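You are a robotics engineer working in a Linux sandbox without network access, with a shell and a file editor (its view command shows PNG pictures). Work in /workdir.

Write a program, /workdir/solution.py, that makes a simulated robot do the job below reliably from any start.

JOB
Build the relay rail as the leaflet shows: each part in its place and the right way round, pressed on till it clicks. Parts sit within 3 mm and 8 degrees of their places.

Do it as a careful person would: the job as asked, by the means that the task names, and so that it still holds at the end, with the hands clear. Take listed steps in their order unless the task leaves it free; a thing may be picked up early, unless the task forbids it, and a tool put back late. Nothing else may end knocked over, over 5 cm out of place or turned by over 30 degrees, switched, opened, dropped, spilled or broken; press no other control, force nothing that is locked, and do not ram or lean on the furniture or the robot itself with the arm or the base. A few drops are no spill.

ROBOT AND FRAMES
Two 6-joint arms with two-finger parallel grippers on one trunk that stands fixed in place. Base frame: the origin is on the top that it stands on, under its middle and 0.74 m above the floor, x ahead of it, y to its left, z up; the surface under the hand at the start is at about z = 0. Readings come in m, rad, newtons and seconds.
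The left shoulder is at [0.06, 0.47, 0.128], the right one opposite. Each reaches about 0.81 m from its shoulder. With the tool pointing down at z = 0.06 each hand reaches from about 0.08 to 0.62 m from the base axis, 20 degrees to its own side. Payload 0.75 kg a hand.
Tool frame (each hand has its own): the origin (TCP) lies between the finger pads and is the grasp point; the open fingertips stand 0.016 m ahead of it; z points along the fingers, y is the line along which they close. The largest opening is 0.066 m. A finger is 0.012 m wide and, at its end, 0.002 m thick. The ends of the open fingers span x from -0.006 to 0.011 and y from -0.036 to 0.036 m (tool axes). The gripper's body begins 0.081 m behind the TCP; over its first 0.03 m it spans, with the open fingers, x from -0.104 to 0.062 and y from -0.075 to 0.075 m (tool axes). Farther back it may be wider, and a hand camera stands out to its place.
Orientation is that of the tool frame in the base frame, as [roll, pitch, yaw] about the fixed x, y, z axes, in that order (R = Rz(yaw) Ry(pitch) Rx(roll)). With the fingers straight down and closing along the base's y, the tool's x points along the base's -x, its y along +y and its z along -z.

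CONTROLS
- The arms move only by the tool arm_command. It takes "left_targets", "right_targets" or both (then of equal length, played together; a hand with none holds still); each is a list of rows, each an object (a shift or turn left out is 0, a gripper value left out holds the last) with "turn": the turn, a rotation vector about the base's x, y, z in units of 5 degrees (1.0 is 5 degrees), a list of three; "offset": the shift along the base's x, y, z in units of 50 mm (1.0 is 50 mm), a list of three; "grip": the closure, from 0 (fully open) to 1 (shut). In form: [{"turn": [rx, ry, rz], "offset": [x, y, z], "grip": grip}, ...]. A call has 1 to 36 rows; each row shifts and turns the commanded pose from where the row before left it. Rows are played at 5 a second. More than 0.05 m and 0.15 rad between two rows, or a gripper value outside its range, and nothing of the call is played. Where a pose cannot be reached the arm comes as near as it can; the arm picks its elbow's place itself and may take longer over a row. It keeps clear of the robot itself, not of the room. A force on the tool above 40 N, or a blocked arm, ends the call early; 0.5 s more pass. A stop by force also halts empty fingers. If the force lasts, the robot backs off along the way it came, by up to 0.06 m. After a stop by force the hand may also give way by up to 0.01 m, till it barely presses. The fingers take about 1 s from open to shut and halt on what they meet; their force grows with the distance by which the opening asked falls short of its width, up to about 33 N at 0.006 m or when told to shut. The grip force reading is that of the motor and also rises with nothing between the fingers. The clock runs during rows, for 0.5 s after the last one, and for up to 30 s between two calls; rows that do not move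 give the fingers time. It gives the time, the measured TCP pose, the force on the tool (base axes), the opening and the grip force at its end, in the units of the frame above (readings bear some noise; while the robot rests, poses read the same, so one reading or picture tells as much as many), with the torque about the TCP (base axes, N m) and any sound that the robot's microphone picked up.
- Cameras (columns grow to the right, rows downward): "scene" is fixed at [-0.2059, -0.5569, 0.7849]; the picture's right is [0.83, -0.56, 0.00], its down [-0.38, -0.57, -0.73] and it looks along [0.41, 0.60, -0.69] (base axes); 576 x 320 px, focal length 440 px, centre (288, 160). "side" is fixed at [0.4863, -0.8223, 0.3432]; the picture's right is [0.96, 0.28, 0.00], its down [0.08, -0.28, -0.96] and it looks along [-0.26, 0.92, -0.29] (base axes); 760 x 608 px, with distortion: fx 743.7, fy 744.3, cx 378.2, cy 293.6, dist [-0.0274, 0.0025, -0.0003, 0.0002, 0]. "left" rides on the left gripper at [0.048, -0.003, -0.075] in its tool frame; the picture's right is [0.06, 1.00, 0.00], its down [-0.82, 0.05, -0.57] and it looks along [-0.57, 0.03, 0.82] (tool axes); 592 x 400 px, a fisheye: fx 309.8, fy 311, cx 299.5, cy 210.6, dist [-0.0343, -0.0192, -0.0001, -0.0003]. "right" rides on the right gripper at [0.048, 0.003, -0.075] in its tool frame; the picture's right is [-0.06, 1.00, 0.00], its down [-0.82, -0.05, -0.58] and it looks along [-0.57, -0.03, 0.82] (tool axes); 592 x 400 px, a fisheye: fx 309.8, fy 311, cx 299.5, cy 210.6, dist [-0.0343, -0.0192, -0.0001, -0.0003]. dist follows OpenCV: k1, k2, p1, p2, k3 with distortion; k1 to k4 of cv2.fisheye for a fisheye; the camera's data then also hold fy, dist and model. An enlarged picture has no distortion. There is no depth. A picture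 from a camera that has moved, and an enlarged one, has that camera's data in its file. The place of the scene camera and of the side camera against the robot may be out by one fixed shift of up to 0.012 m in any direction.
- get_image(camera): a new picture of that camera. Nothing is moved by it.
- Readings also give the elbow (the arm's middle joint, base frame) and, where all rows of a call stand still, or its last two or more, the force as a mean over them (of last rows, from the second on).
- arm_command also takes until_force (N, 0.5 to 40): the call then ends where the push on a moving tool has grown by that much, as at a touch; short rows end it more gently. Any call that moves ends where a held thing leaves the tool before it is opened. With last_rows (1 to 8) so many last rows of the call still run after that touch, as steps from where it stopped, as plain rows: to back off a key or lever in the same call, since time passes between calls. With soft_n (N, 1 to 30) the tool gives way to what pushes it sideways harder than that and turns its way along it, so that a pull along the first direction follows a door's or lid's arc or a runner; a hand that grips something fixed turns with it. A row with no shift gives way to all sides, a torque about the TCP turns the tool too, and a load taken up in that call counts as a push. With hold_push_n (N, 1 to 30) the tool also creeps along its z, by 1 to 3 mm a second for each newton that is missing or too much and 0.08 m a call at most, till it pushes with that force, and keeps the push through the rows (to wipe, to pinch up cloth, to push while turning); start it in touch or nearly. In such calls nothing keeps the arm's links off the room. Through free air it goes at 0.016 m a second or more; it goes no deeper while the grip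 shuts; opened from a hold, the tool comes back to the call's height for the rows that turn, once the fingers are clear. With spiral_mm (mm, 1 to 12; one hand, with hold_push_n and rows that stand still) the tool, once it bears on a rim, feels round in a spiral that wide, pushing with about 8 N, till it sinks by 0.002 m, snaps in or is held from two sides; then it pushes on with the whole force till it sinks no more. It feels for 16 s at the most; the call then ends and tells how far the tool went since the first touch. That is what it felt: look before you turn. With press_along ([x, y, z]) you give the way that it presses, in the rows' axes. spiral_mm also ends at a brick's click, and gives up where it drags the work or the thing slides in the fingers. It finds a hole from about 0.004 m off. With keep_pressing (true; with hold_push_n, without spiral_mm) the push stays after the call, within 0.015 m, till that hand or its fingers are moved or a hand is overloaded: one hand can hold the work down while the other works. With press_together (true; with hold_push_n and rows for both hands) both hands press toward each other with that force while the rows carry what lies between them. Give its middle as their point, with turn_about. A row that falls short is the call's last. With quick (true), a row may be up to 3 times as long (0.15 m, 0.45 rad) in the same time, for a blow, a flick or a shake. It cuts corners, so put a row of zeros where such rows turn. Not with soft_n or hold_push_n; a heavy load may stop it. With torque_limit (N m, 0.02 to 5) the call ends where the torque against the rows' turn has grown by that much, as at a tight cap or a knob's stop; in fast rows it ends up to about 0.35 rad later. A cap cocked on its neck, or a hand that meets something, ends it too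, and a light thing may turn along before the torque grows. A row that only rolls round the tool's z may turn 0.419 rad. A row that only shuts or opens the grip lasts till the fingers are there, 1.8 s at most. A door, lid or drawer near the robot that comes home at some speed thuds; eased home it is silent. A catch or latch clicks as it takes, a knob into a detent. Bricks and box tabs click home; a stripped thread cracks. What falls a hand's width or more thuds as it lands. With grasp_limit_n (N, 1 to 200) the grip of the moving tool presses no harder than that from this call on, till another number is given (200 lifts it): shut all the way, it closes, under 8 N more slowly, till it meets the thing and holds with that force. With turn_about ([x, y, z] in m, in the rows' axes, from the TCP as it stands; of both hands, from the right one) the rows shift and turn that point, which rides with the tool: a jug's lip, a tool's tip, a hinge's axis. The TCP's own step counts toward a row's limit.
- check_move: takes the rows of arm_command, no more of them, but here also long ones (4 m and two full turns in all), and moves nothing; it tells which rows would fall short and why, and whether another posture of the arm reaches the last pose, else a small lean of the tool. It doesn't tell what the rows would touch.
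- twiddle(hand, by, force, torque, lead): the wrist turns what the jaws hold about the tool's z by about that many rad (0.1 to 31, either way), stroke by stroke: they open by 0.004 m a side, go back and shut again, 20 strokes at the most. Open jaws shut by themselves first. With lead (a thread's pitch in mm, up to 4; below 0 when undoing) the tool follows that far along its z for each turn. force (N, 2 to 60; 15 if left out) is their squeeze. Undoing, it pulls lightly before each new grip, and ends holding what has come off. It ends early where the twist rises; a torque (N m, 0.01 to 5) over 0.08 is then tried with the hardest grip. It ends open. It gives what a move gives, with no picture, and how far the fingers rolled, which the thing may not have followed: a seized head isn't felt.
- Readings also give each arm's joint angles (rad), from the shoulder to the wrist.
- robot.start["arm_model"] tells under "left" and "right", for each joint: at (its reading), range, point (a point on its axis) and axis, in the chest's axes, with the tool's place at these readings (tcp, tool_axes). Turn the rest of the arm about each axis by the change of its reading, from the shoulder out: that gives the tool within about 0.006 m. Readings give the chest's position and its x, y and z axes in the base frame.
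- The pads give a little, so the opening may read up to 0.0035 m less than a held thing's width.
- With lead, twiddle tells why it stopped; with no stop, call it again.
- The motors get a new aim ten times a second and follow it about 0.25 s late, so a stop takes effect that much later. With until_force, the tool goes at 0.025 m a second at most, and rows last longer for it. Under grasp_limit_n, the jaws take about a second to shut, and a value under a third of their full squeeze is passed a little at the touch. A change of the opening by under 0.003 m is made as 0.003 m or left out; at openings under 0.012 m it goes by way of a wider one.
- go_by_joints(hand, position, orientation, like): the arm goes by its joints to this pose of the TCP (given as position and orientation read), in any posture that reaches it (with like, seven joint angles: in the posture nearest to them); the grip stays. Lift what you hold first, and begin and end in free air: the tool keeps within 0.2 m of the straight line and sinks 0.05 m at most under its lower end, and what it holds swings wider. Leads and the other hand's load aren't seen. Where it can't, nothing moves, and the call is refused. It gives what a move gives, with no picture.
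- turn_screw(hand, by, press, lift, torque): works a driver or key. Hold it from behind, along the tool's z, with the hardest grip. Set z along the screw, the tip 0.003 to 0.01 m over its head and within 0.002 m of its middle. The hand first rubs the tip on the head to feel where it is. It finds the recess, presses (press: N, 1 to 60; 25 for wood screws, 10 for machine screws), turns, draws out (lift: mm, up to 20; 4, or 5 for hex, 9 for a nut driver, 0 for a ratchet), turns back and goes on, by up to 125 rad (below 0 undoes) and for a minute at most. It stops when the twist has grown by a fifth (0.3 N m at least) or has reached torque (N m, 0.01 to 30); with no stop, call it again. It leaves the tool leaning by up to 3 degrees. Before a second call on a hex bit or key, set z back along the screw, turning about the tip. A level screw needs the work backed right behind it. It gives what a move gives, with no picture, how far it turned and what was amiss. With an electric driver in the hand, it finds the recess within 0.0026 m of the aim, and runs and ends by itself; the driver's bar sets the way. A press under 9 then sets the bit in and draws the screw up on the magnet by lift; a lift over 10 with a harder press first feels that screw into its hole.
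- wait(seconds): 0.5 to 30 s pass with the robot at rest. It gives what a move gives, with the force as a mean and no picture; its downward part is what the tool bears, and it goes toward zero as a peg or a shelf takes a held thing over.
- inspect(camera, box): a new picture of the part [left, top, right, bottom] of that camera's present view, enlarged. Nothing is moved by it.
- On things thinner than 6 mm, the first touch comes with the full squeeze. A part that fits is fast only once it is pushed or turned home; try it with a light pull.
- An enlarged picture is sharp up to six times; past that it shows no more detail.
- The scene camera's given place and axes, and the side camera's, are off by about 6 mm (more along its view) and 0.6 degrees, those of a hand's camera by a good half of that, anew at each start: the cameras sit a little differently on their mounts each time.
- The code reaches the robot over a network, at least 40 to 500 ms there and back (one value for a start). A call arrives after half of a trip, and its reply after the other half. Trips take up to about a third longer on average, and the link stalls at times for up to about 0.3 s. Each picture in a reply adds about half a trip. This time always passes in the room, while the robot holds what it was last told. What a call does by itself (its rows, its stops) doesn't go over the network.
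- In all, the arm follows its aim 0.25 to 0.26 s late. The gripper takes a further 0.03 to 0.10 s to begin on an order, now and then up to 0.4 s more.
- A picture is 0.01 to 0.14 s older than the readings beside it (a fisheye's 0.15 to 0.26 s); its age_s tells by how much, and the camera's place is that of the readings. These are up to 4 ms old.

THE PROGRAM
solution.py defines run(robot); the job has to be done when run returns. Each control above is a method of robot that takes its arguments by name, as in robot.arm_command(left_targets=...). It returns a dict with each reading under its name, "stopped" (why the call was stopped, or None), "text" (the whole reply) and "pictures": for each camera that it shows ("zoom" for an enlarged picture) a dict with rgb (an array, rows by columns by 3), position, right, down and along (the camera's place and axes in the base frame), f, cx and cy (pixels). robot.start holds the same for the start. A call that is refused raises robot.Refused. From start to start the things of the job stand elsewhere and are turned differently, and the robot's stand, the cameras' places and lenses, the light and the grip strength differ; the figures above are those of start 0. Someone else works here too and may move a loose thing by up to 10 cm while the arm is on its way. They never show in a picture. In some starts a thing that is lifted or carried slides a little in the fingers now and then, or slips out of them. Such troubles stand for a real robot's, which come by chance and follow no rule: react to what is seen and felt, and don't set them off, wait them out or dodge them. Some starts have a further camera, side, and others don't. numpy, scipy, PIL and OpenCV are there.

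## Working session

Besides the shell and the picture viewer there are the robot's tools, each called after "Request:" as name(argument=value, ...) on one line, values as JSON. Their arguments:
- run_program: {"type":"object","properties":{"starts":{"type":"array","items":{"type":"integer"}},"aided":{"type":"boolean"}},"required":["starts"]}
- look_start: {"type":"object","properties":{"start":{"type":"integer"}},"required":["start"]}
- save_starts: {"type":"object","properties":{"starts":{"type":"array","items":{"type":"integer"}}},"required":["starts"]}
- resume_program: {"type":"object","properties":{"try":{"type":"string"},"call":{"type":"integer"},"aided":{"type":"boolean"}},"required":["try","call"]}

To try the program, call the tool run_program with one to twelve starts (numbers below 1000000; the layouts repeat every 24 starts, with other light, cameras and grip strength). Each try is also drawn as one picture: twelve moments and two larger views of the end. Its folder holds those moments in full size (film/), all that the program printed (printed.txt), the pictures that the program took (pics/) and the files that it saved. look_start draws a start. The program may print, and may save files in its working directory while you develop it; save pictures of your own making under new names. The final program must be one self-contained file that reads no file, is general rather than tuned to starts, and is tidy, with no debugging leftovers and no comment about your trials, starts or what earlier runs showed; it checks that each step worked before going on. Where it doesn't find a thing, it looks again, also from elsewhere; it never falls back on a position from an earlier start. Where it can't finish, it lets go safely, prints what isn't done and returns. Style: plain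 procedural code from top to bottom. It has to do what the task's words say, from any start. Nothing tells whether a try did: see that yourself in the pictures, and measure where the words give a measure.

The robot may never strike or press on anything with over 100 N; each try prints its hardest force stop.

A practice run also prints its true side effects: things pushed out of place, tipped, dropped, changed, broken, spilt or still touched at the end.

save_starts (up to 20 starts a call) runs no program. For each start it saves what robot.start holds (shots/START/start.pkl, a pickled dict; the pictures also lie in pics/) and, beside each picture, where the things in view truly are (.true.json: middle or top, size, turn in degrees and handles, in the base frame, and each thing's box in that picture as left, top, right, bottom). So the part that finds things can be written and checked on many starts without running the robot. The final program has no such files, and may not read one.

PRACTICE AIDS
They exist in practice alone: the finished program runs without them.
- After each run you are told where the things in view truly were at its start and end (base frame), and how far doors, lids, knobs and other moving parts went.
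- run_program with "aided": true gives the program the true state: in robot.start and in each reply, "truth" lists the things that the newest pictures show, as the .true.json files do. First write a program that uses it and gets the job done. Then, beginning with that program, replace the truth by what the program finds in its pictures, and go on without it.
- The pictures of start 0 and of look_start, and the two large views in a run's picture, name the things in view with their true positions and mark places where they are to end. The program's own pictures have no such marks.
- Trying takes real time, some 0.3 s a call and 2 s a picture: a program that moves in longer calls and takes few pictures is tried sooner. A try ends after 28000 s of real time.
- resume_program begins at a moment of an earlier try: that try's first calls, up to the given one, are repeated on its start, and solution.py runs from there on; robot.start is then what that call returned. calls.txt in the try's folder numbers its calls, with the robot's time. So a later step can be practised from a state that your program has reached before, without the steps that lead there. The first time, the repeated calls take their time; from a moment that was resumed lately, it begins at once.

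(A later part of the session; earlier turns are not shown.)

```bash
cd /workdir && cat src/a_geometry.py src/b_shapes.py
```

```text
"""Builds the relay rail: finds each part with the hand cameras, stands it up, and presses it into its place.

Lengths are in mm, angles in rad, and poses are 4 x 4 matrices. A part's own frame has x along the rail,
y toward the back of the plate and z up.
"""
import itertools

import cv2
import numpy as np
from scipy.optimize import least_squares
from scipy.spatial import ConvexHull, KDTree

cv2.setNumThreads(1)
DEG = np.pi / 180


# ---------------------------------------------------------------- geometry

def unit(v):
    return v / (np.linalg.norm(v, axis=-1, keepdims=True) + 1e-12)


def dot(a, b):
    return np.einsum("...i,...i->...", a, b)


def cross(a, b):
    return a[..., [1, 2, 0]] * b[..., [2, 0, 1]] - a[..., [2, 0, 1]] * b[..., [1, 2, 0]]


def shift(x, y, z):
    pose = np.eye(4)
    pose[:3, 3] = x, y, z
    return pose


def turn(x, y, z):
    pose = np.eye(4)
    pose[:3, :3] = cv2.Rodrigues(np.array([x, y, z], float))[0]
    return pose


def rotation_vector(rotation):
    axis = np.array([rotation[2, 1] - rotation[1, 2], rotation[0, 2] - rotation[2, 0], rotation[1, 0] - rotation[0, 1]])
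    sine, cosine = np.linalg.norm(axis) / 2, (np.trace(rotation) - 1) / 2
    if cosine < -0.999:
        return cv2.Rodrigues(np.ascontiguousarray(rotation))[0].ravel()
    return unit(axis) * np.arctan2(sine, cosine)


def inverse(pose):
    return np.linalg.inv(pose)


def carry(pose, points):
    return np.asarray(points, float) @ pose[:3, :3].T + pose[:3, 3]


def nudged(pose, step):
    """The pose shifted by step[:3] and turned about its own origin by step[3:], both in the outer axes."""
    out = turn(*step[3:]) @ pose
    out[:3, 3] = pose[:3, 3] + step[:3]
    return out


def difference(pose, base):
    """The step that takes base to pose."""
    return np.r_[pose[:3, 3] - base[:3, 3], rotation_vector(pose[:3, :3] @ base[:3, :3].T)]


def apart(pose, base):
    step = difference(pose, base)
    return np.linalg.norm(step[:3]), np.linalg.norm(step[3:])


def span(size):
    return (-size / 2, size / 2) if np.isscalar(size) else size


def box(x, y, z):
    """Corners of a box; each side is a width about zero or a pair of limits."""
    return np.array(list(itertools.product(span(x), span(y), span(z))), float)


def planes_of(corners):
    planes = ConvexHull(corners).equations
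    return planes[np.unique(np.round(planes, 4) + 0.0, axis=0, return_index=True)[1]]


def stack_planes(groups):
    """Convex solids as one array [solid, plane, 4]; short lists are filled up with repeats."""
    most = max(len(group) for group in groups)
    return np.array([group[np.arange(most) % len(group)] for group in groups])


def outside_by(solids, points):
    """How far each point lies outside each convex solid, by the solid's planes."""
    count, most = solids.shape[:2]
    flat = solids.reshape(-1, 4)
    return (flat[:, :3] @ points.T + flat[:, 3:]).reshape(count, most, -1).max(1).T


def hidden(solids, points, eye, slack=0.25):
    """Which points have one of the convex solids between them and the eye."""
    count, most = solids.shape[:2]
    flat = solids.reshape(-1, 4)
    here = (flat[:, :3] @ points.T + flat[:, 3:] + slack).astype(np.float32)
    there = (flat[:, :3] @ eye + flat[:, 3] + slack).astype(np.float32)[:, None]
    fall = here - there + np.float32(1e-6)
    share = here / fall
    enter = np.where(fall > 0, share, 0).reshape(count, most, -1).max(1)
    leave = np.where(fall < 0, share, 1).reshape(count, most, -1).min(1)
    return (np.maximum(enter, 0) < np.minimum(leave, 1)).any(0)


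# ---------------------------------------------------------------- shapes

# Each colour is a range of redness, of blueness and of brightness, measured against the table top.
COLOURS = {"any": (-9, 9, -9, 9, -9, 9), "line": (-9, 9, -9, 9, -9, 9), "blur": (-9, 9, -9, 9, -9, 9),
           "plate": (0.05, 0.21, -0.14, 0.1, -1.0, 0.6), "rail": (0.0, 0.33, -0.25, 0.1, -0.9, 0.7),
           "wood": (0.25, 0.46, -0.38, -0.08, -1.0, 0.3), "hole": (-0.6, 0.55, -0.3, 1.0, -2.0, -0.7),
           "black": (0.0, 0.55, -0.1, 0.48, -2.0, -0.8), "grey": (0.07, 0.18, -0.02, 0.14, -1.25, 0.25),
           "white": (0.07, 0.24, -0.14, 0.1, -0.8, 0.8), "beige": (0.22, 0.44, -0.42, -0.03, -1.3, 0.0),
           "red": (1.7, 2.5, -0.55, -0.05, -1.3, -0.4), "orange": (1.0, 1.3, -1.9, -0.7, -1.15, -0.1),
           "yellow": (0.25, 0.58, -2.4, -0.65, -0.95, 0.2), "green": (-1.35, -0.8, -1.55, -0.8, -1.35, -0.25),
           "jade": (-1.85, -1.15, -0.72, -0.42, -1.35, -0.35), "blue": (-1.85, -0.65, 0.55, 0.9, -1.35, -0.1),
           "teal": (-2.0, -1.0, 0.2, 0.45, -1.2, -0.2), "navy": (-0.6, 0.1, 0.3, 0.85, -1.8, -0.7),
           "copper": (0.52, 0.98, -1.0, -0.12, -1.1, 0.45)}
COLOUR = {name: number for number, name in enumerate(COLOURS)}


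def solid(colour, corners, bevel=0.0):
    return {"colour": COLOUR[colour], "corners": corners, "planes": planes_of(corners), "bevel": bevel}


def plug(colour, x, y, z, chamfer=(1.5, 2.5)):
    """A block whose lower end is chamfered all round."""
    (x0, x1), (y0, y1), (cut, rise) = span(x), span(y), chamfer
    tip = box((x0 + cut, x1 - cut), (y0 + cut, y1 - cut), (z[0], z[0]))[::2]
    return solid(colour, np.vstack([box(x, y, (z[0] + rise, z[1])), tip]))


def mark(colour, ground, x, y, z, side=None):
    """A flat rectangle on a face; the face's coordinate is given as a list of one number."""
    sides = [x, y, z]
    axis = next(k for k in range(3) if isinstance(sides[k], list))
    level = sides[axis][0]
    sides[axis] = (level, level)
    corners = np.unique(box(*sides), axis=0)[[0, 1, 3, 2]]
    normal = np.eye(3)[axis] * (side or np.sign(level))
    return {"colour": COLOUR[colour], "ground": COLOUR[ground], "corners": corners, "normal": normal}


def along(a, b, spacing, trim=0.0):
    length = np.linalg.norm(b - a)
    count = max(1, round((length - 2 * trim) / spacing))
    return a + unit(b - a) * (trim + (np.arange(count)[:, None] + 0.5) / count * (length - 2 * trim))


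def paint(marks, points, normal, colour):
    """The colours that points of a face have under the marks."""
    colours = np.full(len(points), colour)
    for item in marks:
        if item["normal"] @ normal > 0.9 and item["colour"] != COLOUR["line"]:
            slack = 0.3 * np.abs(item["normal"])
            within = (points > item["corners"].min(0) - slack) & (points < item["corners"].max(0) + slack)
            colours[within.all(1)] = item["colour"]
    return colours


def make_shape(solids, marks=(), spacing=2.0, clear=()):
    """Samples the edges and faces of a union of convex solids. Clear solids fill space but hide nothing."""
    planes = stack_planes([item["planes"] for item in solids])
    edges, faces = [], []

    def filled(points):
        return outside_by(planes, points).min(1) < 0

    def add_edge(points, tangent, wings, normals, colours, bevel):
        if len(points):
            sides = [paint(marks, points + 0.3 * wings[k], normals[k], colours[k]) if colours[k] != COLOUR["line"]
                     else np.full(len(points), colours[k]) for k in (0, 1)]
            shared = np.tile(np.r_[tangent, np.ravel(wings), np.ravel(normals), bevel], (len(points), 1))
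            edges.append(np.column_stack([points, shared, *sides]))

    for item in list(solids) + list(clear):
        corners, colour = item["corners"], item["colour"]
        touching = np.abs(item["planes"][:, :3] @ corners.T + item["planes"][:, 3:]) < 0.02
        for i, j in itertools.combinations(range(len(touching)), 2):
            ends = corners[touching[i] & touching[j]]
            if len(ends) != 2:
                continue
            n1, n2 = item["planes"][i, :3], item["planes"][j, :3]
            w1, w2 = unit(n1 * (n1 @ n2) - n2), unit(n2 * (n1 @ n2) - n1)
            points, tangent = along(ends[0], ends[1], spacing, 0.4), unit(ends[1] - ends[0])
            over1, over2 = filled(points + 0.15 * (n1 + w1)), filled(points + 0.15 * (n2 + w2))
            beyond = filled(points + 0.15 * (n1 + n2))
            add_edge(points[~(over1 | over2 | beyond)], tangent, (w1, w2), (n1, n2), (colour, colour), item["bevel"])
            for covered, free, wing, normal in ((over1, over2, w2, n2), (over2, over1, w1, n1)):
                for corner in (True, False):
                    chosen = points[covered & ~free & (beyond == corner)]
                    if len(chosen):
                        other = solids[outside_by(planes, chosen[:1] - 0.15 * (wing + normal)).argmin()]["colour"]
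                        if corner:
                            add_edge(chosen, tangent, (wing, normal), (normal, wing), (colour, other), 0)
                        elif other > colour:
                            add_edge(chosen, tangent, (wing, -wing), (normal, normal), (colour, other), 0)
        for plane, on_plane in zip(item["planes"], touching):
            normal, ring = plane[:3], corners[on_plane]
            first = unit(cross(normal, np.eye(3)[np.abs(normal).argmin()]))
            axes = np.array([first, cross(normal, first)])
            flat = ring @ axes.T
            grid = [along(flat.min(0)[[k]], flat.max(0)[[k]], 2 * spacing)[:, 0] for k in (0, 1)]
            points = np.array(list(itertools.product(*grid))) @ axes - plane[3] * normal
            points = points[(outside_by(item["planes"][None], points)[:, 0] < 0.02) & ~filled(points + 0.15 * normal)]
            faces.append(np.column_stack([points, np.tile(normal, (len(points), 1)), paint(marks, points, normal, colour)]))
    for item in (item for item in marks if item["colour"] != COLOUR["blur"]):
        normal, middle = item["normal"], item["corners"].mean(0)
        for a, b in zip(item["corners"], np.roll(item["corners"], 1, 0)):
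            points, inward = along(a, b, spacing, 0.4), unit(middle - (a + b) / 2)
            points = points[filled(points - 0.3 * inward - 0.3 * normal) & ~filled(points + 0.3 * normal)]
            add_edge(points, unit(b - a), (inward, -inward), (normal, normal), (item["colour"], item["ground"]), 0)
    edges, faces = np.vstack(edges), np.vstack(faces)
    everything = list(clear) + list(solids)
    corners = np.vstack([item["corners"] for item in everything])
    odd = KDTree(edges[:, :3]).query(edges[:, :3] * [-1, -1, 1])[0] > max(1.6, spacing)
    return {"key": odd, "edge": edges[:, :3], "tangent": edges[:, 3:6], "wings": edges[:, 6:12].reshape(-1, 2, 3),
            "normals": edges[:, 12:18].reshape(-1, 2, 3), "bevel": edges[:, 18], "sides": edges[:, 19:].astype(int),
            "face": faces[:, :3], "facing": faces[:, 3:6], "tint": faces[:, 6].astype(int),
            "opaque": planes, "solids": stack_planes([item["planes"] for item in everything]),
            "hulls": [item["corners"] for item in everything], "corners": corners,
            "middle": (corners.min(0) + corners.max(0)) / 2, "size": np.ptp(corners, axis=0), "spacing": spacing}


def placed(solids, pose):
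    return solids @ inverse(pose)


PLATE_TOP, RAIL_TOP = 8.0, 15.5
FIELDS = [(-124.2, 10), (-110.8, 16), (-94.4, 16), (-78.0, 16), (-61.6, 16), (-44.2, 18), (-9.2, 36), (35.8, 38),
          (76.8, 28), (108.8, 20), (124.2, 10)]


def plate_shape():
    solids = [solid("plate", box(302.4, 120, (0, PLATE_TOP)), 0.5), solid("rail", box(278.4, 25, (PLATE_TOP, 9)))]
    for wall, flange in (((12.5, 13.5), (13.5, 17.5)), ((-13.5, -12.5), (-17.5, -13.5))):
        solids.append(solid("rail", box(278.4, wall, (PLATE_TOP, RAIL_TOP))))
        solids.append(solid("rail", box(278.4, flange, (RAIL_TOP - 1, RAIL_TOP))))
    marks = [mark("yellow", "plate", 260, (-59, -52), [PLATE_TOP + 0.1])]
    marks += [mark("any", "rail", (x - 7.5, x + 7.5), 5, [9.1]) for x in range(-125, 126, 25)]
    marks += [mark("line", "line", (x - width / 2, x + width / 2), 90, [PLATE_TOP + 0.1]) for x, width in FIELDS]
    return make_shape(solids, marks, 7.0)


PLATE = plate_shape()
HOLDER = make_shape([solid("wood", box(420, (107, 157), (0, 14)))], spacing=10)


def about(middle, size):
    return middle - size / 2, middle + size / 2


def both_sides(colour, ground, width, y, z):
    return [mark(colour, ground, [side * width / 2], y, z) for side in (-1, 1)]


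def rail_solids(colour, width, length, shoulder, top_length, height):
    foot = np.array([(x, y, z) for x in span(width) for y, z in ((18, 5), (18, 2.5), (19.5, 0), (length / 2, 0), (length / 2, 5))])
    pieces = box(width, top_length, (shoulder, height)), box(width, length, (5, shoulder)), foot, foot * [1, -1, 1]
    return [solid(colour, corners, 0.3) for corners in pieces]


def terminal_shape(colour):
    marks = [mark("hole", colour, 5, 5, [56])]
    marks += [mark("blur", colour, 9, about(y, 9), [56]) for y in (-14, 14)]
    marks += [mark("blur", colour, 10, [y], (13, 27)) for y in (-30, 30)]
    if colour == "green":
        marks += [item for y in (-6.6, 6.6) for item in both_sides("yellow", colour, 16, about(y, 3.8), (34.2, 55.8))]
    return make_shape(rail_solids(colour, 16, 60, 34, 46, 56), marks)


def end_stop_shape():
    marks = [mark("blur", "beige", 6, about(y, 6), [42]) for y in (-12, 12)]
    marks += [mark("blur", "beige", 5, [y], (27, 39)) for y in (-20, 20)]
    return make_shape(rail_solids("beige", 10, 52, 20.2, 40, 42), marks)


def fuse_terminal_shape():
    marks = [mark("blur", "black", 10, [y], (10, 21)) for y in (-33, 33)]
    return make_shape(rail_solids("black", 18, 66, 26, 44, 46), marks)


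def supply_shape():
    marks = both_sides("teal", "white", 36, (12.5, 22.5), (55, 60))
    marks += [mark("teal", "white", 36, (12.5, 22.5), [60]), mark("teal", "white", 36, [22.5], (55, 60))]
    return make_shape(rail_solids("white", 36, 84, 38, 45, 60), marks, 2.5)


def socket_shape(colour, width, slot):
    holes = [(slot, about(7, 14)), (4, about(18.5, 4)), (10, about(-19.7, 6))]
    return make_shape(rail_solids(colour, width, 80, 20, 53, 32), [mark("hole", colour, x, y, [32]) for x, y in holes])


def bridge_shape():
    pins = [plug("copper", about(x, 4.5), 4.5, (0, 12), (1, 1.7)) for x in (-8.2, 8.2)]
    return make_shape([solid("red", box(30, 9, (12, 28)), 0.5)] + pins, spacing=1.2)


def carrier_shape():
    return make_shape([solid("yellow", box(16, 34, (10, 36)), 0.5), plug("yellow", 10, 26, (0, 10))], spacing=1.4)


def lamp_shape(colour):
    marks = [mark("blur", "black", 5, [y], (2.5, 8)) for y in (-2.5, 2.5)]
    return make_shape([solid(colour, box(15, 10, (8, 29)), 0.5), plug("black", 9, 5, (0, 8), (1.2, 2))], marks, 1.0)


def relay_shape(colour, width, length, height, slot):
    cover = solid(colour, box(width - 0.6, length - 0.6, (12, height)), 0.8)
    solids = [solid("black", box(width, length, (8, 12))), plug("black", slot - 1, 13, (0, 8)),
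              plug("black", 3, about(11.5, 3), (3, 8), (0.7, 1)), solid("navy", box(width - 4, about(length / 2 - 5, 6), (height, height + 1)))]
    marks = both_sides("blur", "black", slot - 1, 11, (2.5, 8))
    if colour != "any":
        return make_shape([cover] + solids, marks + [mark("blur", colour, width - 4, [0.3 - length / 2], (16, height - 5))], 1.5)
    solids += [solid("copper", drum(8.6, 18, 44) - [0, 4, 0]), solid("white", box(width - 5, about(0.3 - length / 2, 0.6), (19.5, 52.5)))]
    return make_shape(solids, marks, 1.5, [cover])


def drum(radius, low, high):
    angles = (np.arange(8) + 0.5) * np.pi / 4
    return np.array([(1.08 * radius * np.cos(angle), 1.08 * radius * np.sin(angle), z) for angle in angles for z in (low, high)])


SHAPES = {"end stop": end_stop_shape(), "earth terminal": terminal_shape("green"), "neutral terminal": terminal_shape("blue"),
          "line terminal": terminal_shape("grey"), "fuse terminal": fuse_terminal_shape(), "power supply": supply_shape(),
          "black socket": socket_shape("black", 38, 15), "blue socket": socket_shape("blue", 28, 13),
          "grey socket": socket_shape("grey", 20, 9), "bridge": bridge_shape(), "fuse carrier": carrier_shape(),
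          "red lamp": lamp_shape("red"), "green lamp": lamp_shape("jade"), "yellow lamp": lamp_shape("yellow"),
          "clear relay": relay_shape("any", 34, 34, 57, 15), "orange relay": relay_shape("orange", 22, 28, 47, 13),
          "white relay": relay_shape("white", 15, 30, 43, 9)}
```

```bash
cd /workdir && cat src/c_vision.py src/d_arm.py
```

```text
# ---------------------------------------------------------------- vision

TONE = np.float32([[1.6, 0, 0], [-1.6, -1.2, 0], [0, 1.2, 0]]) + np.float32([-0.05, -0.22, 1]) / 3
RANGES = np.float32(list(COLOURS.values())).reshape(-1, 3, 2)


def toned(view, point=None, radius=None):
    """The view, or its part round a point, at five scales and with its colours as shares of the table's."""
    rgb, blocked, corner = view["rgb"], view["blocked"], np.zeros(2, int)
    if point is not None:
        pixels = pixels_of(view, point + box(2, 2, 0) @ view["pose"][:3, :3].T * radius * 1.2)
        corner = np.clip(pixels.min(0), 0, np.array(blocked.shape[::-1]) - 32).astype(int)
        end = np.maximum(pixels.max(0), corner + 32).astype(int)
        rgb, blocked = (image[corner[1]:end[1], corner[0]:end[0]] for image in (rgb, blocked))
    curves = ((np.arange(256)[:, None, None] / view["table"] + 0.18) / 1.18).astype(np.float32)
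    levels = [cv2.GaussianBlur(cv2.LUT(rgb, curves), (0, 0), 0.7)]
    for _ in range(4):
        levels.append(cv2.pyrDown(levels[-1]))
    return dict(view, rgb=rgb, blocked=blocked, levels=levels, centre=view["centre"] - corner)


def pixels_of(view, points):
    local = (points - view["pose"][:3, 3]) @ view["pose"][:3, :3]
    return local[..., :2] / np.maximum(local[..., 2:], 1) * view["focal"] + view["centre"]


def rays_of(view, pixels):
    flat = (np.asarray(pixels, float) - view["centre"]) / view["focal"]
    return np.concatenate([flat, np.ones_like(flat[..., :1])], -1) @ view["pose"][:3, :3].T


def in_sight(view, pixels, margin=2):
    height, width = view["blocked"].shape
    x, y = pixels[..., 0], pixels[..., 1]
    seen = (x > margin) & (y > margin) & (x < width - 1 - margin) & (y < height - 1 - margin)
    return seen & (view["blocked"][(y * seen).astype(int), (x * seen).astype(int)] == 0)


def sample(view, pixels, level):
    spots = (pixels / 2 ** level).astype(np.float32)
    return cv2.remap(view["levels"][level], spots, None, cv2.INTER_LINEAR, borderMode=cv2.BORDER_REPLICATE)


def tones_of(shares):
    """Two hues and a brightness, all zero on the table top."""
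    return np.log(shares) @ TONE


def likeness(colours, tones):
    """How well tones pass for colours, from 0 to 1."""
    middle, half = RANGES.mean(2)[colours], np.ptp(RANGES, axis=2)[colours] / 2
    excess = np.maximum(np.abs(tones - middle) - half, 0) / (0.02 + 0.35 * half)
    return 1 / (1 + dot(excess, excess)) ** 2


def outline(shape, pose, view, screens=None):
    """The shape's edge samples that the view shows, with the colours expected before and behind each edge."""
    camera = inverse(view["pose"]) @ pose
    eye = inverse(camera)[:3, 3]
    sight = unit(eye - shape["edge"])
    facing = dot(shape["normals"], sight[:, None])
    local = carry(camera, shape["edge"])
    pixels = local[:, :2] / np.maximum(local[:, 2:], 1) * view["focal"] + view["centre"]
    keep = np.flatnonzero((facing.max(1) > 0.12) & (local[:, 2] > 15) & in_sight(view, pixels))
    keep = keep[~hidden(shape["opaque"], shape["edge"][keep], eye)] if len(keep) else keep
    if screens is not None and len(keep):
        keep = keep[~hidden(screens, carry(pose, shape["edge"][keep]), view["pose"][:3, 3])]
    sight, facing, tangent, wings = sight[keep], facing[keep], shape["tangent"][keep], shape["wings"][keep]
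    across = cross(tangent, sight)
    weight = np.linalg.norm(across, axis=1)
    rows = np.arange(len(keep))
    front = facing.argmax(1)
    across = unit(across) * -np.sign(dot(across, wings[rows, front]))[:, None]
    rim = facing.min(1) < 0.03
    normals = shape["normals"][keep]
    inset = -shape["bevel"][keep] * np.abs(dot(normals, across[:, None])).min(1) * rim
    points = shape["edge"][keep] + inset[:, None] * across
    local = carry(camera, points)
    direction = unit((across @ camera[:3, :3].T)[:, :2])
    slope = np.column_stack([direction, -dot(direction, local[:, :2]) / local[:, 2]]) * (view["focal"] / local[:, 2:])
    behind = np.where(rim, -1, shape["sides"][keep, 1 - front])
    return {"points": carry(pose, points), "pixels": local[:, :2] / local[:, 2:] * view["focal"] + view["centre"],
            "direction": direction, "slope": slope @ view["pose"][:3, :3].T, "before": shape["sides"][keep, front],
            "behind": behind, "weight": weight, "index": keep}


def edge_peaks(view, lines, level, reach):
    """The places (in pixels) and qualities of the best three edges across each sample."""
    steps = np.arange(-reach - 3, reach + 4) * 2.0 ** level
    spots = lines["pixels"][:, None] + steps[:, None] * lines["direction"][:, None]
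    sideways = (lines["direction"] @ [[0, 1], [-1, 0]] * 1.5 * 2 ** level)[:, None]
    shares = (sample(view, spots, level) + sample(view, spots + sideways, level) + sample(view, spots - sideways, level)) / 3
    plain, tones = shares @ TONE, tones_of(shares)
    change, contrast = plain[:, 3:-1] - plain[:, 1:-3], tones[:, 4:-2] - tones[:, 2:-4]
    dip = np.maximum(np.minimum(plain[:, 4:, 2], plain[:, :-4, 2]) - plain[:, 2:-2, 2], 0) * 1.5
    drawn = (lines["before"] == COLOUR["line"])[:, None]
    strength = np.where(drawn, dip, np.sqrt(dot(change, change)))
    left, middle, right = strength[:, :-2], strength[:, 1:-1], strength[:, 2:]
    contrast = np.where(drawn, middle ** 2, dot(contrast, contrast))
    quality = ((middle > left) & (middle >= right)) * contrast / (contrast + 0.04 ** 2 + (0.03 / plain[:, 3:-3, 2]) ** 2)
    quality *= np.sqrt(middle / (cv2.dilate(middle, np.ones((1, 7), np.uint8)) + 1e-6))
    quality *= 0.1 + 0.9 * likeness(lines["before"][:, None], tones[:, :-6])
    quality *= 0.1 + 0.9 * likeness(np.maximum(lines["behind"], 0)[:, None], tones[:, 6:])
    place = np.arange(-reach, reach + 1) + 0.5 * (right - left) / np.maximum(2 * middle - left - right, 1e-6)
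    best = np.argsort(-quality, axis=1)[:, :3]
    return np.take_along_axis(np.clip(place, -99, 99), best, 1) * 2 ** level, np.take_along_axis(quality, best, 1)


def fit_pose(shape, pose, views, doubt, prior=None, screens=None):
    """Moves a pose that may be off by doubt (mm) till the shape's edges lie on those in the views.

    prior is a pose of the shape's middle with a 6 x 6 weight. Returns the pose, a score from 0 to 1 and the
    6 x 6 weight that the pictures give the result.
    """
    middle = shift(*shape["middle"])
    centred = pose @ middle
    anchor, firmness = (prior[0] @ middle, prior[1]) if prior else (centred, np.diag([0.002] * 3 + [2.0] * 3))
    scales = [view["focal"] / max(carry(inverse(view["pose"]), centred[:3, 3])[2], 60) for view in views]
    score, certainty, finest = 0.0, np.zeros((6, 6)), 0
    while finest < 2:
        finest += doubt * max(scales) < 5
        rows, places, qualities, weights, widths, grains = [], [], [], [], [], []
        for view, scale in zip(views, scales):
            lines = outline(shape, centred @ inverse(middle), view, screens)
            if len(lines["index"]) < 4:
                continue
            level = int(np.clip(np.ceil(np.log2(max(doubt * scale, 1) / 10)), 0, 4))
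            place, quality = edge_peaks(view, lines, level, int(np.clip(doubt * scale / 2 ** level + 2, 4, 14)))
            rows.append(np.hstack([lines["slope"], cross(lines["points"] - centred[:3, 3], lines["slope"])]))
            places.append(place)
            qualities.append(quality)
            weights.append(lines["weight"] * np.where(lines["before"] == lines["behind"], 0.5, 1))
            widths.append(np.full(len(place), max(doubt * scale * 0.6, 2.0)))
            grains.append(np.full(len(place), max(2 ** level, 0.2 * scale)))
        if not rows:
            return pose, 0.0, certainty
        rows, places, qualities = np.vstack(rows), np.vstack(places), np.vstack(qualities)
        weights, widths, grains = np.concatenate(weights), np.concatenate(widths), np.concatenate(grains)
        step, away = np.zeros(6), difference(centred, anchor)
        for narrowing in (1.0, 0.85, 0.7, 0.6, 0.5, 0.4):
            width = np.maximum(widths * narrowing, grains)
            misses = places - (rows @ step)[:, None]
            votes = qualities * np.exp(-0.5 * (misses / width[:, None]) ** 2)
            shares = votes / (votes.sum(1, keepdims=True) + 0.3) * (weights / width ** 2)[:, None]
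            certainty = (rows.T * shares.sum(1)) @ rows
            step += np.linalg.solve(certainty + firmness, rows.T @ (shares * misses).sum(1) - firmness @ (away + step))
        centred = nudged(centred, step)
        score = float(votes.max(1) @ weights / (weights.sum() + 3))
        doubt *= 0.45
    return centred @ inverse(middle), score, certainty


def patches_of(shape, pose, view, screens=None):
    """The shape's face samples that the view shows: their pixels, colours and apparent sizes."""
    eye = carry(inverse(pose), view["pose"][:3, 3])
    areas, pixels = dot(shape["facing"], unit(eye - shape["face"])), pixels_of(view, carry(pose, shape["face"]))
    keep = np.flatnonzero((areas > 0.2) & in_sight(view, pixels))
    solids = [shape["opaque"]] + ([] if screens is None else [screens @ pose])
    for group in solids:
        keep = keep[~hidden(group, shape["face"][keep], eye)] if len(keep) else keep
    return pixels[keep], shape["tint"][keep], areas[keep]


# ---------------------------------------------------------------- arms

UPPER_ARM, FOREARM, HAND = np.array([59.55, 0, 300]), 300.0, 199.75
LOWEST = np.array([-2.9, -1.2, 0.45, -2.6, 0.25, -2.93])
HIGHEST = np.array([2.9, 1.12, 2.85, 2.6, 2.08, 2.93])
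SIGNS = {"left": np.array([-1, 1, 1, -1, 1, -1.0]), "right": np.ones(6)}


def spins(axis, angles):
    """Rotation matrices about one of the coordinate axes."""
    out = np.zeros(np.shape(angles) + (3, 3))
    i, j = (axis + 1) % 3, (axis + 2) % 3
    out[..., axis, axis] = 1
    out[..., i, i] = out[..., j, j] = np.cos(angles)
    out[..., j, i], out[..., i, j] = np.sin(angles), -np.sin(angles)
    return out


def links(joints):
    """The elbow, the wrist, the tool's pose and the joints' axes, as seen from the shoulder."""
    frame, frames, axes = np.eye(3), [], []
    for number, axis in enumerate((2, 1, 1, 2, 1, 2)):
        frame = frame @ spins(axis, joints[..., number])
        frames.append(frame)
        axes.append(frame[..., axis])
    elbow = frames[1] @ UPPER_ARM
    wrist = elbow + FOREARM * axes[3]
    tool = np.tile(np.eye(4), joints.shape[:-1] + (1, 1))
    tool[..., :3, :3], tool[..., :3, 3] = frame, wrist + HAND * axes[5]
    return elbow, wrist, tool, np.stack(axes, -2)


def jacobian(joints):
    elbow, wrist, tool, axes = links(joints)
    pivots = np.array([0 * elbow, 0 * elbow, elbow, wrist, wrist, wrist])
    return np.vstack([cross(axes, tool[:3, 3] - pivots).T, axes.T])


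def shoulder_joints(wrist):
    """The first three joints that bring the wrist to a place."""
    upper, lean = np.linalg.norm(UPPER_ARM), np.arctan2(UPPER_ARM[0], UPPER_ARM[2])
    bend = np.arccos(np.clip((dot(wrist, wrist) - upper ** 2 - FOREARM ** 2) / (2 * upper * FOREARM), -1, 1))
    slant = np.arctan2(np.hypot(wrist[..., 0], wrist[..., 1]), wrist[..., 2])
    lift = slant - np.arctan2(FOREARM * np.sin(bend), upper + FOREARM * np.cos(bend)) - lean
    return np.stack([np.arctan2(wrist[..., 1], wrist[..., 0]), lift, bend + lean], -1)


def tool_at(arm, joints):
    """Where the tool truly is at these joint readings."""
    return arm["shoulder"] @ links(joints + arm["offsets"])[2]


def joints_for(arm, tools):
    """The joint readings that truly bring the tool to these poses."""
    tools = inverse(arm["shoulder"]) @ tools
    first = shoulder_joints(tools[..., :3, 3] - HAND * tools[..., :3, 2])
    forearm = spins(2, first[..., 0]) @ spins(1, first[..., 1] + first[..., 2])
    hand = np.swapaxes(forearm, -1, -2) @ tools[..., :3, :3]
    last = [np.arctan2(hand[..., 1, 2], hand[..., 0, 2]), np.arccos(np.clip(hand[..., 2, 2], -1, 1)),
            np.arctan2(hand[..., 2, 1], -hand[..., 2, 0])]
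    return np.concatenate([first, np.stack(last, -1)], -1) - arm["offsets"]


def within_reach(joints):
    return ((joints > LOWEST) & (joints < HIGHEST)).all(-1)


def take_readings(arm, reply):
    """Notes a reply's readings; the pose is read more finely than the joints, so it sharpens them."""
    name = arm["name"]
    roll, pitch, yaw = reply[name + "_orientation"]
    read = shift(*(np.array(reply[name + "_position"]) * 1000 - arm["origin"]))
    read[:3, :3] = spins(2, yaw) @ spins(1, pitch) @ spins(0, roll)
    joints = np.array(reply[name + "_joint angles"])[[0, 1, 3, 4, 5, 6]] * SIGNS[name]
    weights = np.repeat([1 / 0.11, 1 / 0.0007], 3)
    rows = np.vstack([jacobian(joints) * weights[:, None], np.eye(6) / 0.0007])
    misses = np.r_[difference(read, links(joints)[2]) * weights, np.zeros(6)]
    arm["joints"] = joints + np.linalg.lstsq(rows, misses, rcond=None)[0]
    arm["opening"] = reply[name + "_opening"] * 1000
```

```bash
cd /workdir && cat src/e_room.py src/f_motion.py
```

```text
# ---------------------------------------------------------------- the room and the hand in it

FINGER = np.array([[16, -1.7, 8.7, 0.2, 2], [11, -5.5, 10.5, 0.6, 4], [0, -8.5, 12.5, 1.5, 7.5], [-37, -22, 20.5, 4.4, 24],
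                   [-51, -27.5, 29, 5.5, 26.5]])
HOUSINGS = [box(56, 150, (-105, -75)), box((-40, 20), 44, (-140, -105)), box((-118, -60), 44, (-143, -97)),
            box((35, 62), 40, (-92, -66))]


def finger_ring(z):
    """Points round a finger's section; a row of FINGER is z, the limits in x, and the inner and outer face."""
    back, front, inner, outer = (np.interp(-z, -FINGER[:, 0], FINGER[:, k]) for k in range(1, 5))
    return [(x, y, z) for x in np.linspace(back, front, 3 if z > 3 else 4) for y in (inner, outer)]


def hand_balls():
    """The fingers and the rest of the hand as balls: centre, radius, and the way in which opening moves them."""
    balls = []
    for z, side in itertools.product((16, 12, 8, 4, 0, -5, -11, -18, -26, -35, -44, -51), (-1, 1)):
        balls += [(x, side * y, z, max(0, 4 - z) * 0.06, side) for x, y, z in finger_ring(z)]
    balls += [(x, side * 14, -63, 15, side) for x in (-10, 10) for side in (-1, 1)]
    for corners in HOUSINGS:
        ranges = [np.linspace(low + 11, high - 11, 2 + int(high - low - 23) // 20) for low, high in corners[[0, -1]].T]
        balls += [(*centre, 19, 0) for centre in itertools.product(*ranges)]
    return np.array(balls + [(0, 0, z, 48, 0) for z in (-150, -175, -200)], float)


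HAND_BALLS = hand_balls()


def finger_hulls(opening):
    finger = np.array([point for z in FINGER[:, 0] for point in finger_ring(z)]) + [0, opening / 2, 0]
    pieces = [finger[finger[:, 2] >= -37], finger[finger[:, 2] <= -37], box(40, (opening / 2 + 3, opening / 2 + 26), (-79, -51))]
    return [piece * [1, side, 1] for piece in pieces for side in (-1, 1)]


def obstacle(solids, corners):
    return {"solids": solids, "corners": corners, "low": corners.min(0), "high": corners.max(0)}


def block(corners):
    return obstacle(planes_of(corners)[None], corners)


def body(shape, pose):
    return obstacle(placed(shape["solids"], pose), carry(pose, shape["corners"]))


def fixtures_round(arms):
    """The plate and holder, the leaflets, the walls, the next kit on the bench, and the robot's feet and trunk."""
    feet = [arm["shoulder"][:3, 3] * [1, 1, 0] for arm in arms]
    trunk = (feet[0] + feet[1]) / 2 - [0, arms[0]["origin"][0], 0]
    leaflet = np.vstack([box(424, (200, 400), (-1, 2)), box(424, (345, 400), (270, 272))])
    shapes = [leaflet, leaflet + [772, 0, 0], box((-900, -596), 2000, (-1, 900)), box(3000, (440, 900), (-1, 900)),
              box((420, 1100), (-66, 172), (-1, 30)), box((570, 1100), (110, 172), (-1, 140)), drum(53, -1, 40) + trunk,
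              drum(42, -1, 95) + trunk, np.vstack([drum(28, 80, 81), drum(28, 900, 901) - [0, 200, 0]]) + trunk]
    shapes += [drum(radius, -1, height) + foot for foot in feet for radius, height in ((102, 14), (70, 80), (60, 150))]
    return [body(PLATE, np.eye(4)), body(HOLDER, np.eye(4))] + [block(corners) for corners in shapes]


def room_for(cell, arm):
    """All that is in an arm's way, but for the parts."""
    other = next(item for item in cell["arms"] if item is not arm)
    elbow, wrist = (carry(other["shoulder"], point) for point in links(other["joints"] + other["offsets"])[:2])
    hand = np.vstack(HOUSINGS + finger_hulls(66) + [box(80, 80, (-240, -150))]) * [1.1, 1.1, 1]
    cube = box(100, 100, 100)
    shapes = [carry(tool_at(other, other["joints"]), hand), np.vstack([cube + other["shoulder"][:3, 3], cube + elbow]),
              np.vstack([cube + elbow, cube + wrist])]
    return [block(corners) for corners in shapes] + cell["fixtures"]


def gaps(obstacles, points, radii=0.0, enough=12.0):
    """The least gap between each set of balls and the obstacles or the table, up to what is enough."""
    radii = np.broadcast_to(radii, points.shape[:-1]).ravel()
    flat = points.reshape(-1, 3)
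    least = np.minimum(flat[:, 2] - radii, enough)
    x, y, z = np.ascontiguousarray(flat.T)
    reach = radii + enough
    low, high = flat.min(0) - reach.max(), flat.max(0) + reach.max()
    for item in obstacles:
        if (item["low"] < high).all() and (item["high"] > low).all():
            near = np.flatnonzero((z - reach < item["high"][2]) & (x + reach > item["low"][0]) & (x - reach < item["high"][0]))
            near = near[(y[near] + reach[near] > item["low"][1]) & (y[near] - reach[near] < item["high"][1])]
            if len(near):
                least[near] = np.minimum(least[near], outside_by(item["solids"], flat[near]).min(1) - radii[near])
    return least.reshape(points.shape[:-1]).min(-1)


def spread(poses, points):
    """The points carried by each of many poses."""
    return points @ np.swapaxes(poses[..., :3, :3], -1, -2) + poses[..., None, :3, 3]


def hand_gaps(obstacles, tools, opening, enough=12.0):
    balls = HAND_BALLS[:, :3] + np.asarray(opening)[..., None, None] / 2 * HAND_BALLS[:, 4:] * [0, 1, 0]
    return gaps(obstacles, spread(tools, balls), HAND_BALLS[:, 3], enough)


def arm_gaps(obstacles, arm, joints):
    elbow, wrist, _, axes = links(joints + arm["offsets"])
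    heel = 0.96 * elbow - 0.19 * cross(axes[..., 1, :], elbow)
    points = [heel + side * axes[..., 1, :] for side in (-28, 28)] + [elbow + (wrist - elbow) * share for share in (0, 0.2, 0.4, 0.6, 0.8)]
    return gaps(obstacles, carry(arm["shoulder"], np.stack(points, -2)), np.array([32, 32, 58, 50, 45, 45, 45]))


# ---------------------------------------------------------------- moving

PLAY = np.array([3.0, 10.4, 7.4, 2.6, 3.4, 2.8]) / 1000
DROOP = np.array([0, 22.8, 18.8, 83, 29, 0]) / 1e6


def sag(joints):
    """How far the joints give under the arm's own weight."""
    elbow, wrist, tool, axes = links(joints)
    tip = tool[..., :3, 3]
    levers = [tip, wrist + (elbow + tip) / 2, wrist + tip / 2 - 1.5 * elbow] + [(tip - wrist) / 2] * 3
    return -cross(axes, np.stack(levers, -2))[..., 2] * DROOP


def send(cell, arm, aims, opening=None, **options):
    """Commands these joint aims as rows. Returns whether they were all played."""
    for first in range(0, len(aims), 36):
        rows = []
        for pose in links(aims[first:first + 36])[2]:
            step = difference(pose, arm["aim"])
            step = np.round(step / max(1, np.linalg.norm(step[:3]) / 49.5, np.linalg.norm(step[3:]) / 0.148), 6)
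            rows.append({"offset": (step[:3] / 50).tolist(), "turn": (step[3:] / (5 * DEG)).tolist()})
            arm["aim"] = nudged(arm["aim"], step)
        if opening is not None:
            rows[0]["grip"] = float(np.clip(1 - opening / 66, 0, 1))
        reply = cell["robot"].arm_command(**{arm["name"] + "_targets": rows}, **options)
        take_readings(arm, reply)
        cell["reply"] = reply
        if reply["stopped"] or any("out of reach" in key for key in reply):
            arm["aim"], arm["goal"] = links(arm["joints"])[2], arm["joints"]
            return False
    return True


def drive(cell, arm, path, opening=None, rest=1, **options):
    """Follows a joint path, aiming ahead of it by the joints' friction and above it by their sag."""
    path = np.vstack([arm["goal"], path])
    ways = np.clip(np.diff(path, axis=0) / 0.0004, -1, 1)
    aims = path + np.vstack([ways[:1], ways]) * PLAY - sag(path) + arm["trim"]
    arm["goal"] = path[-1]
    return send(cell, arm, np.vstack([aims] + [aims[-1:]] * rest), opening, **options)


def settle(cell, arm, tolerance):
    """Corrects the aim till the readings show the tool at its goal."""
    for gain in (0.9, 0.6, 0.4, 0.3, 0.3):
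        distance, angle = apart(tool_at(arm, arm["joints"]), tool_at(arm, arm["goal"]))
        if distance + 25 * angle < tolerance:
            break
        goal, arm["goal"] = arm["goal"], arm["joints"]
        arm["trim"] = np.clip(arm["trim"] + gain * (goal - arm["joints"]), -0.04, 0.04)
        if not drive(cell, arm, [goal]):
            return False
    return True


def paced(arm, path, pace):
    """Thins a dense joint path to rows of at most pace mm that ease in and out."""
    steps = np.diff(tool_at(arm, path), axis=0)
    efforts = [np.linalg.norm(steps[:, :3, 3], axis=1) / pace, np.linalg.norm(steps[:, :3, :3], axis=(1, 2)) / 0.175,
               np.abs(np.diff(path, axis=0)).max(1) / 0.2]
    effort = np.r_[0, np.cumsum(np.max(efforts, 0) + 1e-9)]
    order = np.arange(int(effort[-1] + 2.6))
    shares = np.minimum(1, 0.3 + 0.4 * np.minimum(order, order[::-1]))
    marks = np.cumsum(shares) / shares.sum() * effort[-1]
    return np.column_stack([np.interp(marks, effort, column) for column in path.T])


def straight(arm, start, end):
    """The joints along a straight move of the tool."""
    step = difference(end, start)
    return joints_for(arm, np.array([nudged(start, step * share) for share in np.linspace(0, 1, 9)]))


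def glide(cell, arm, tool, pace=12, **options):
    return drive(cell, arm, paced(arm, straight(arm, tool_at(arm, arm["goal"]), tool), pace), **options)


def swing(arm, start, end, lift, bow):
    """A joint path on which the wrist goes straight, but for an arch upward and a bow to the side."""
    shares = np.linspace(0, 1, 41)[:, None]
    progress = np.interp(shares, [0, 0.12, 0.88, 1], [0, 0.02, 0.98, 1]) if lift else shares
    path = start + (end - start) * progress + arm["offsets"]
    wrists = links(path[[0, -1]])[1]
    wrists = wrists[0] + (wrists[1] - wrists[0]) * progress + np.sin(np.pi * progress) * bow
    wrists[:, 2:] += lift * np.sin(np.pi / 2 * np.minimum(1, 5 * np.minimum(shares, 1 - shares)))
    path[:, :3] = shoulder_joints(wrists)
    return path - arm["offsets"]


def route(cell, arm, start, end):
    """The lowest free path between two postures, for the arm and what it holds."""
    obstacles = room_for(cell, arm) + [body(part["shape"], part["pose"]) for part in cell["parts"] if part is not arm["part"]]
    best, best_gap = None, -np.inf
    for bow, lift in itertools.product(([0, 0, 0], [90, 0, 0], [-70, 0, 0]), (0, 25, 55, 100)):
        path = swing(arm, start, end, lift, bow)
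        tools = tool_at(arm, path)
        gap = np.minimum(hand_gaps(obstacles, tools, arm["opening"]), arm_gaps(obstacles, arm, path))
        if arm["part"]:
            gap = np.minimum(gap, gaps(obstacles, spread(tools @ arm["hold"], arm["part"]["shape"]["edge"][::5])))
        wanted = np.minimum(12, np.minimum(gap[0] + np.arange(41), gap[-1] + np.arange(41)[::-1]))
        spare = (gap - wanted).min() - 100 * (path[:, 2].min() < min(0.42, start[2]) - 0.01 or path[:, 2].max() > 2.95)
        if spare > best_gap:
            best, best_gap = path, spare
        if spare > -2:
            break
    return best if best_gap > -10 else None


def travel(cell, arm, joints, **options):
    path = route(cell, arm, arm["goal"], joints)
    return path is not None and drive(cell, arm, paced(arm, path, 38), **options)
```

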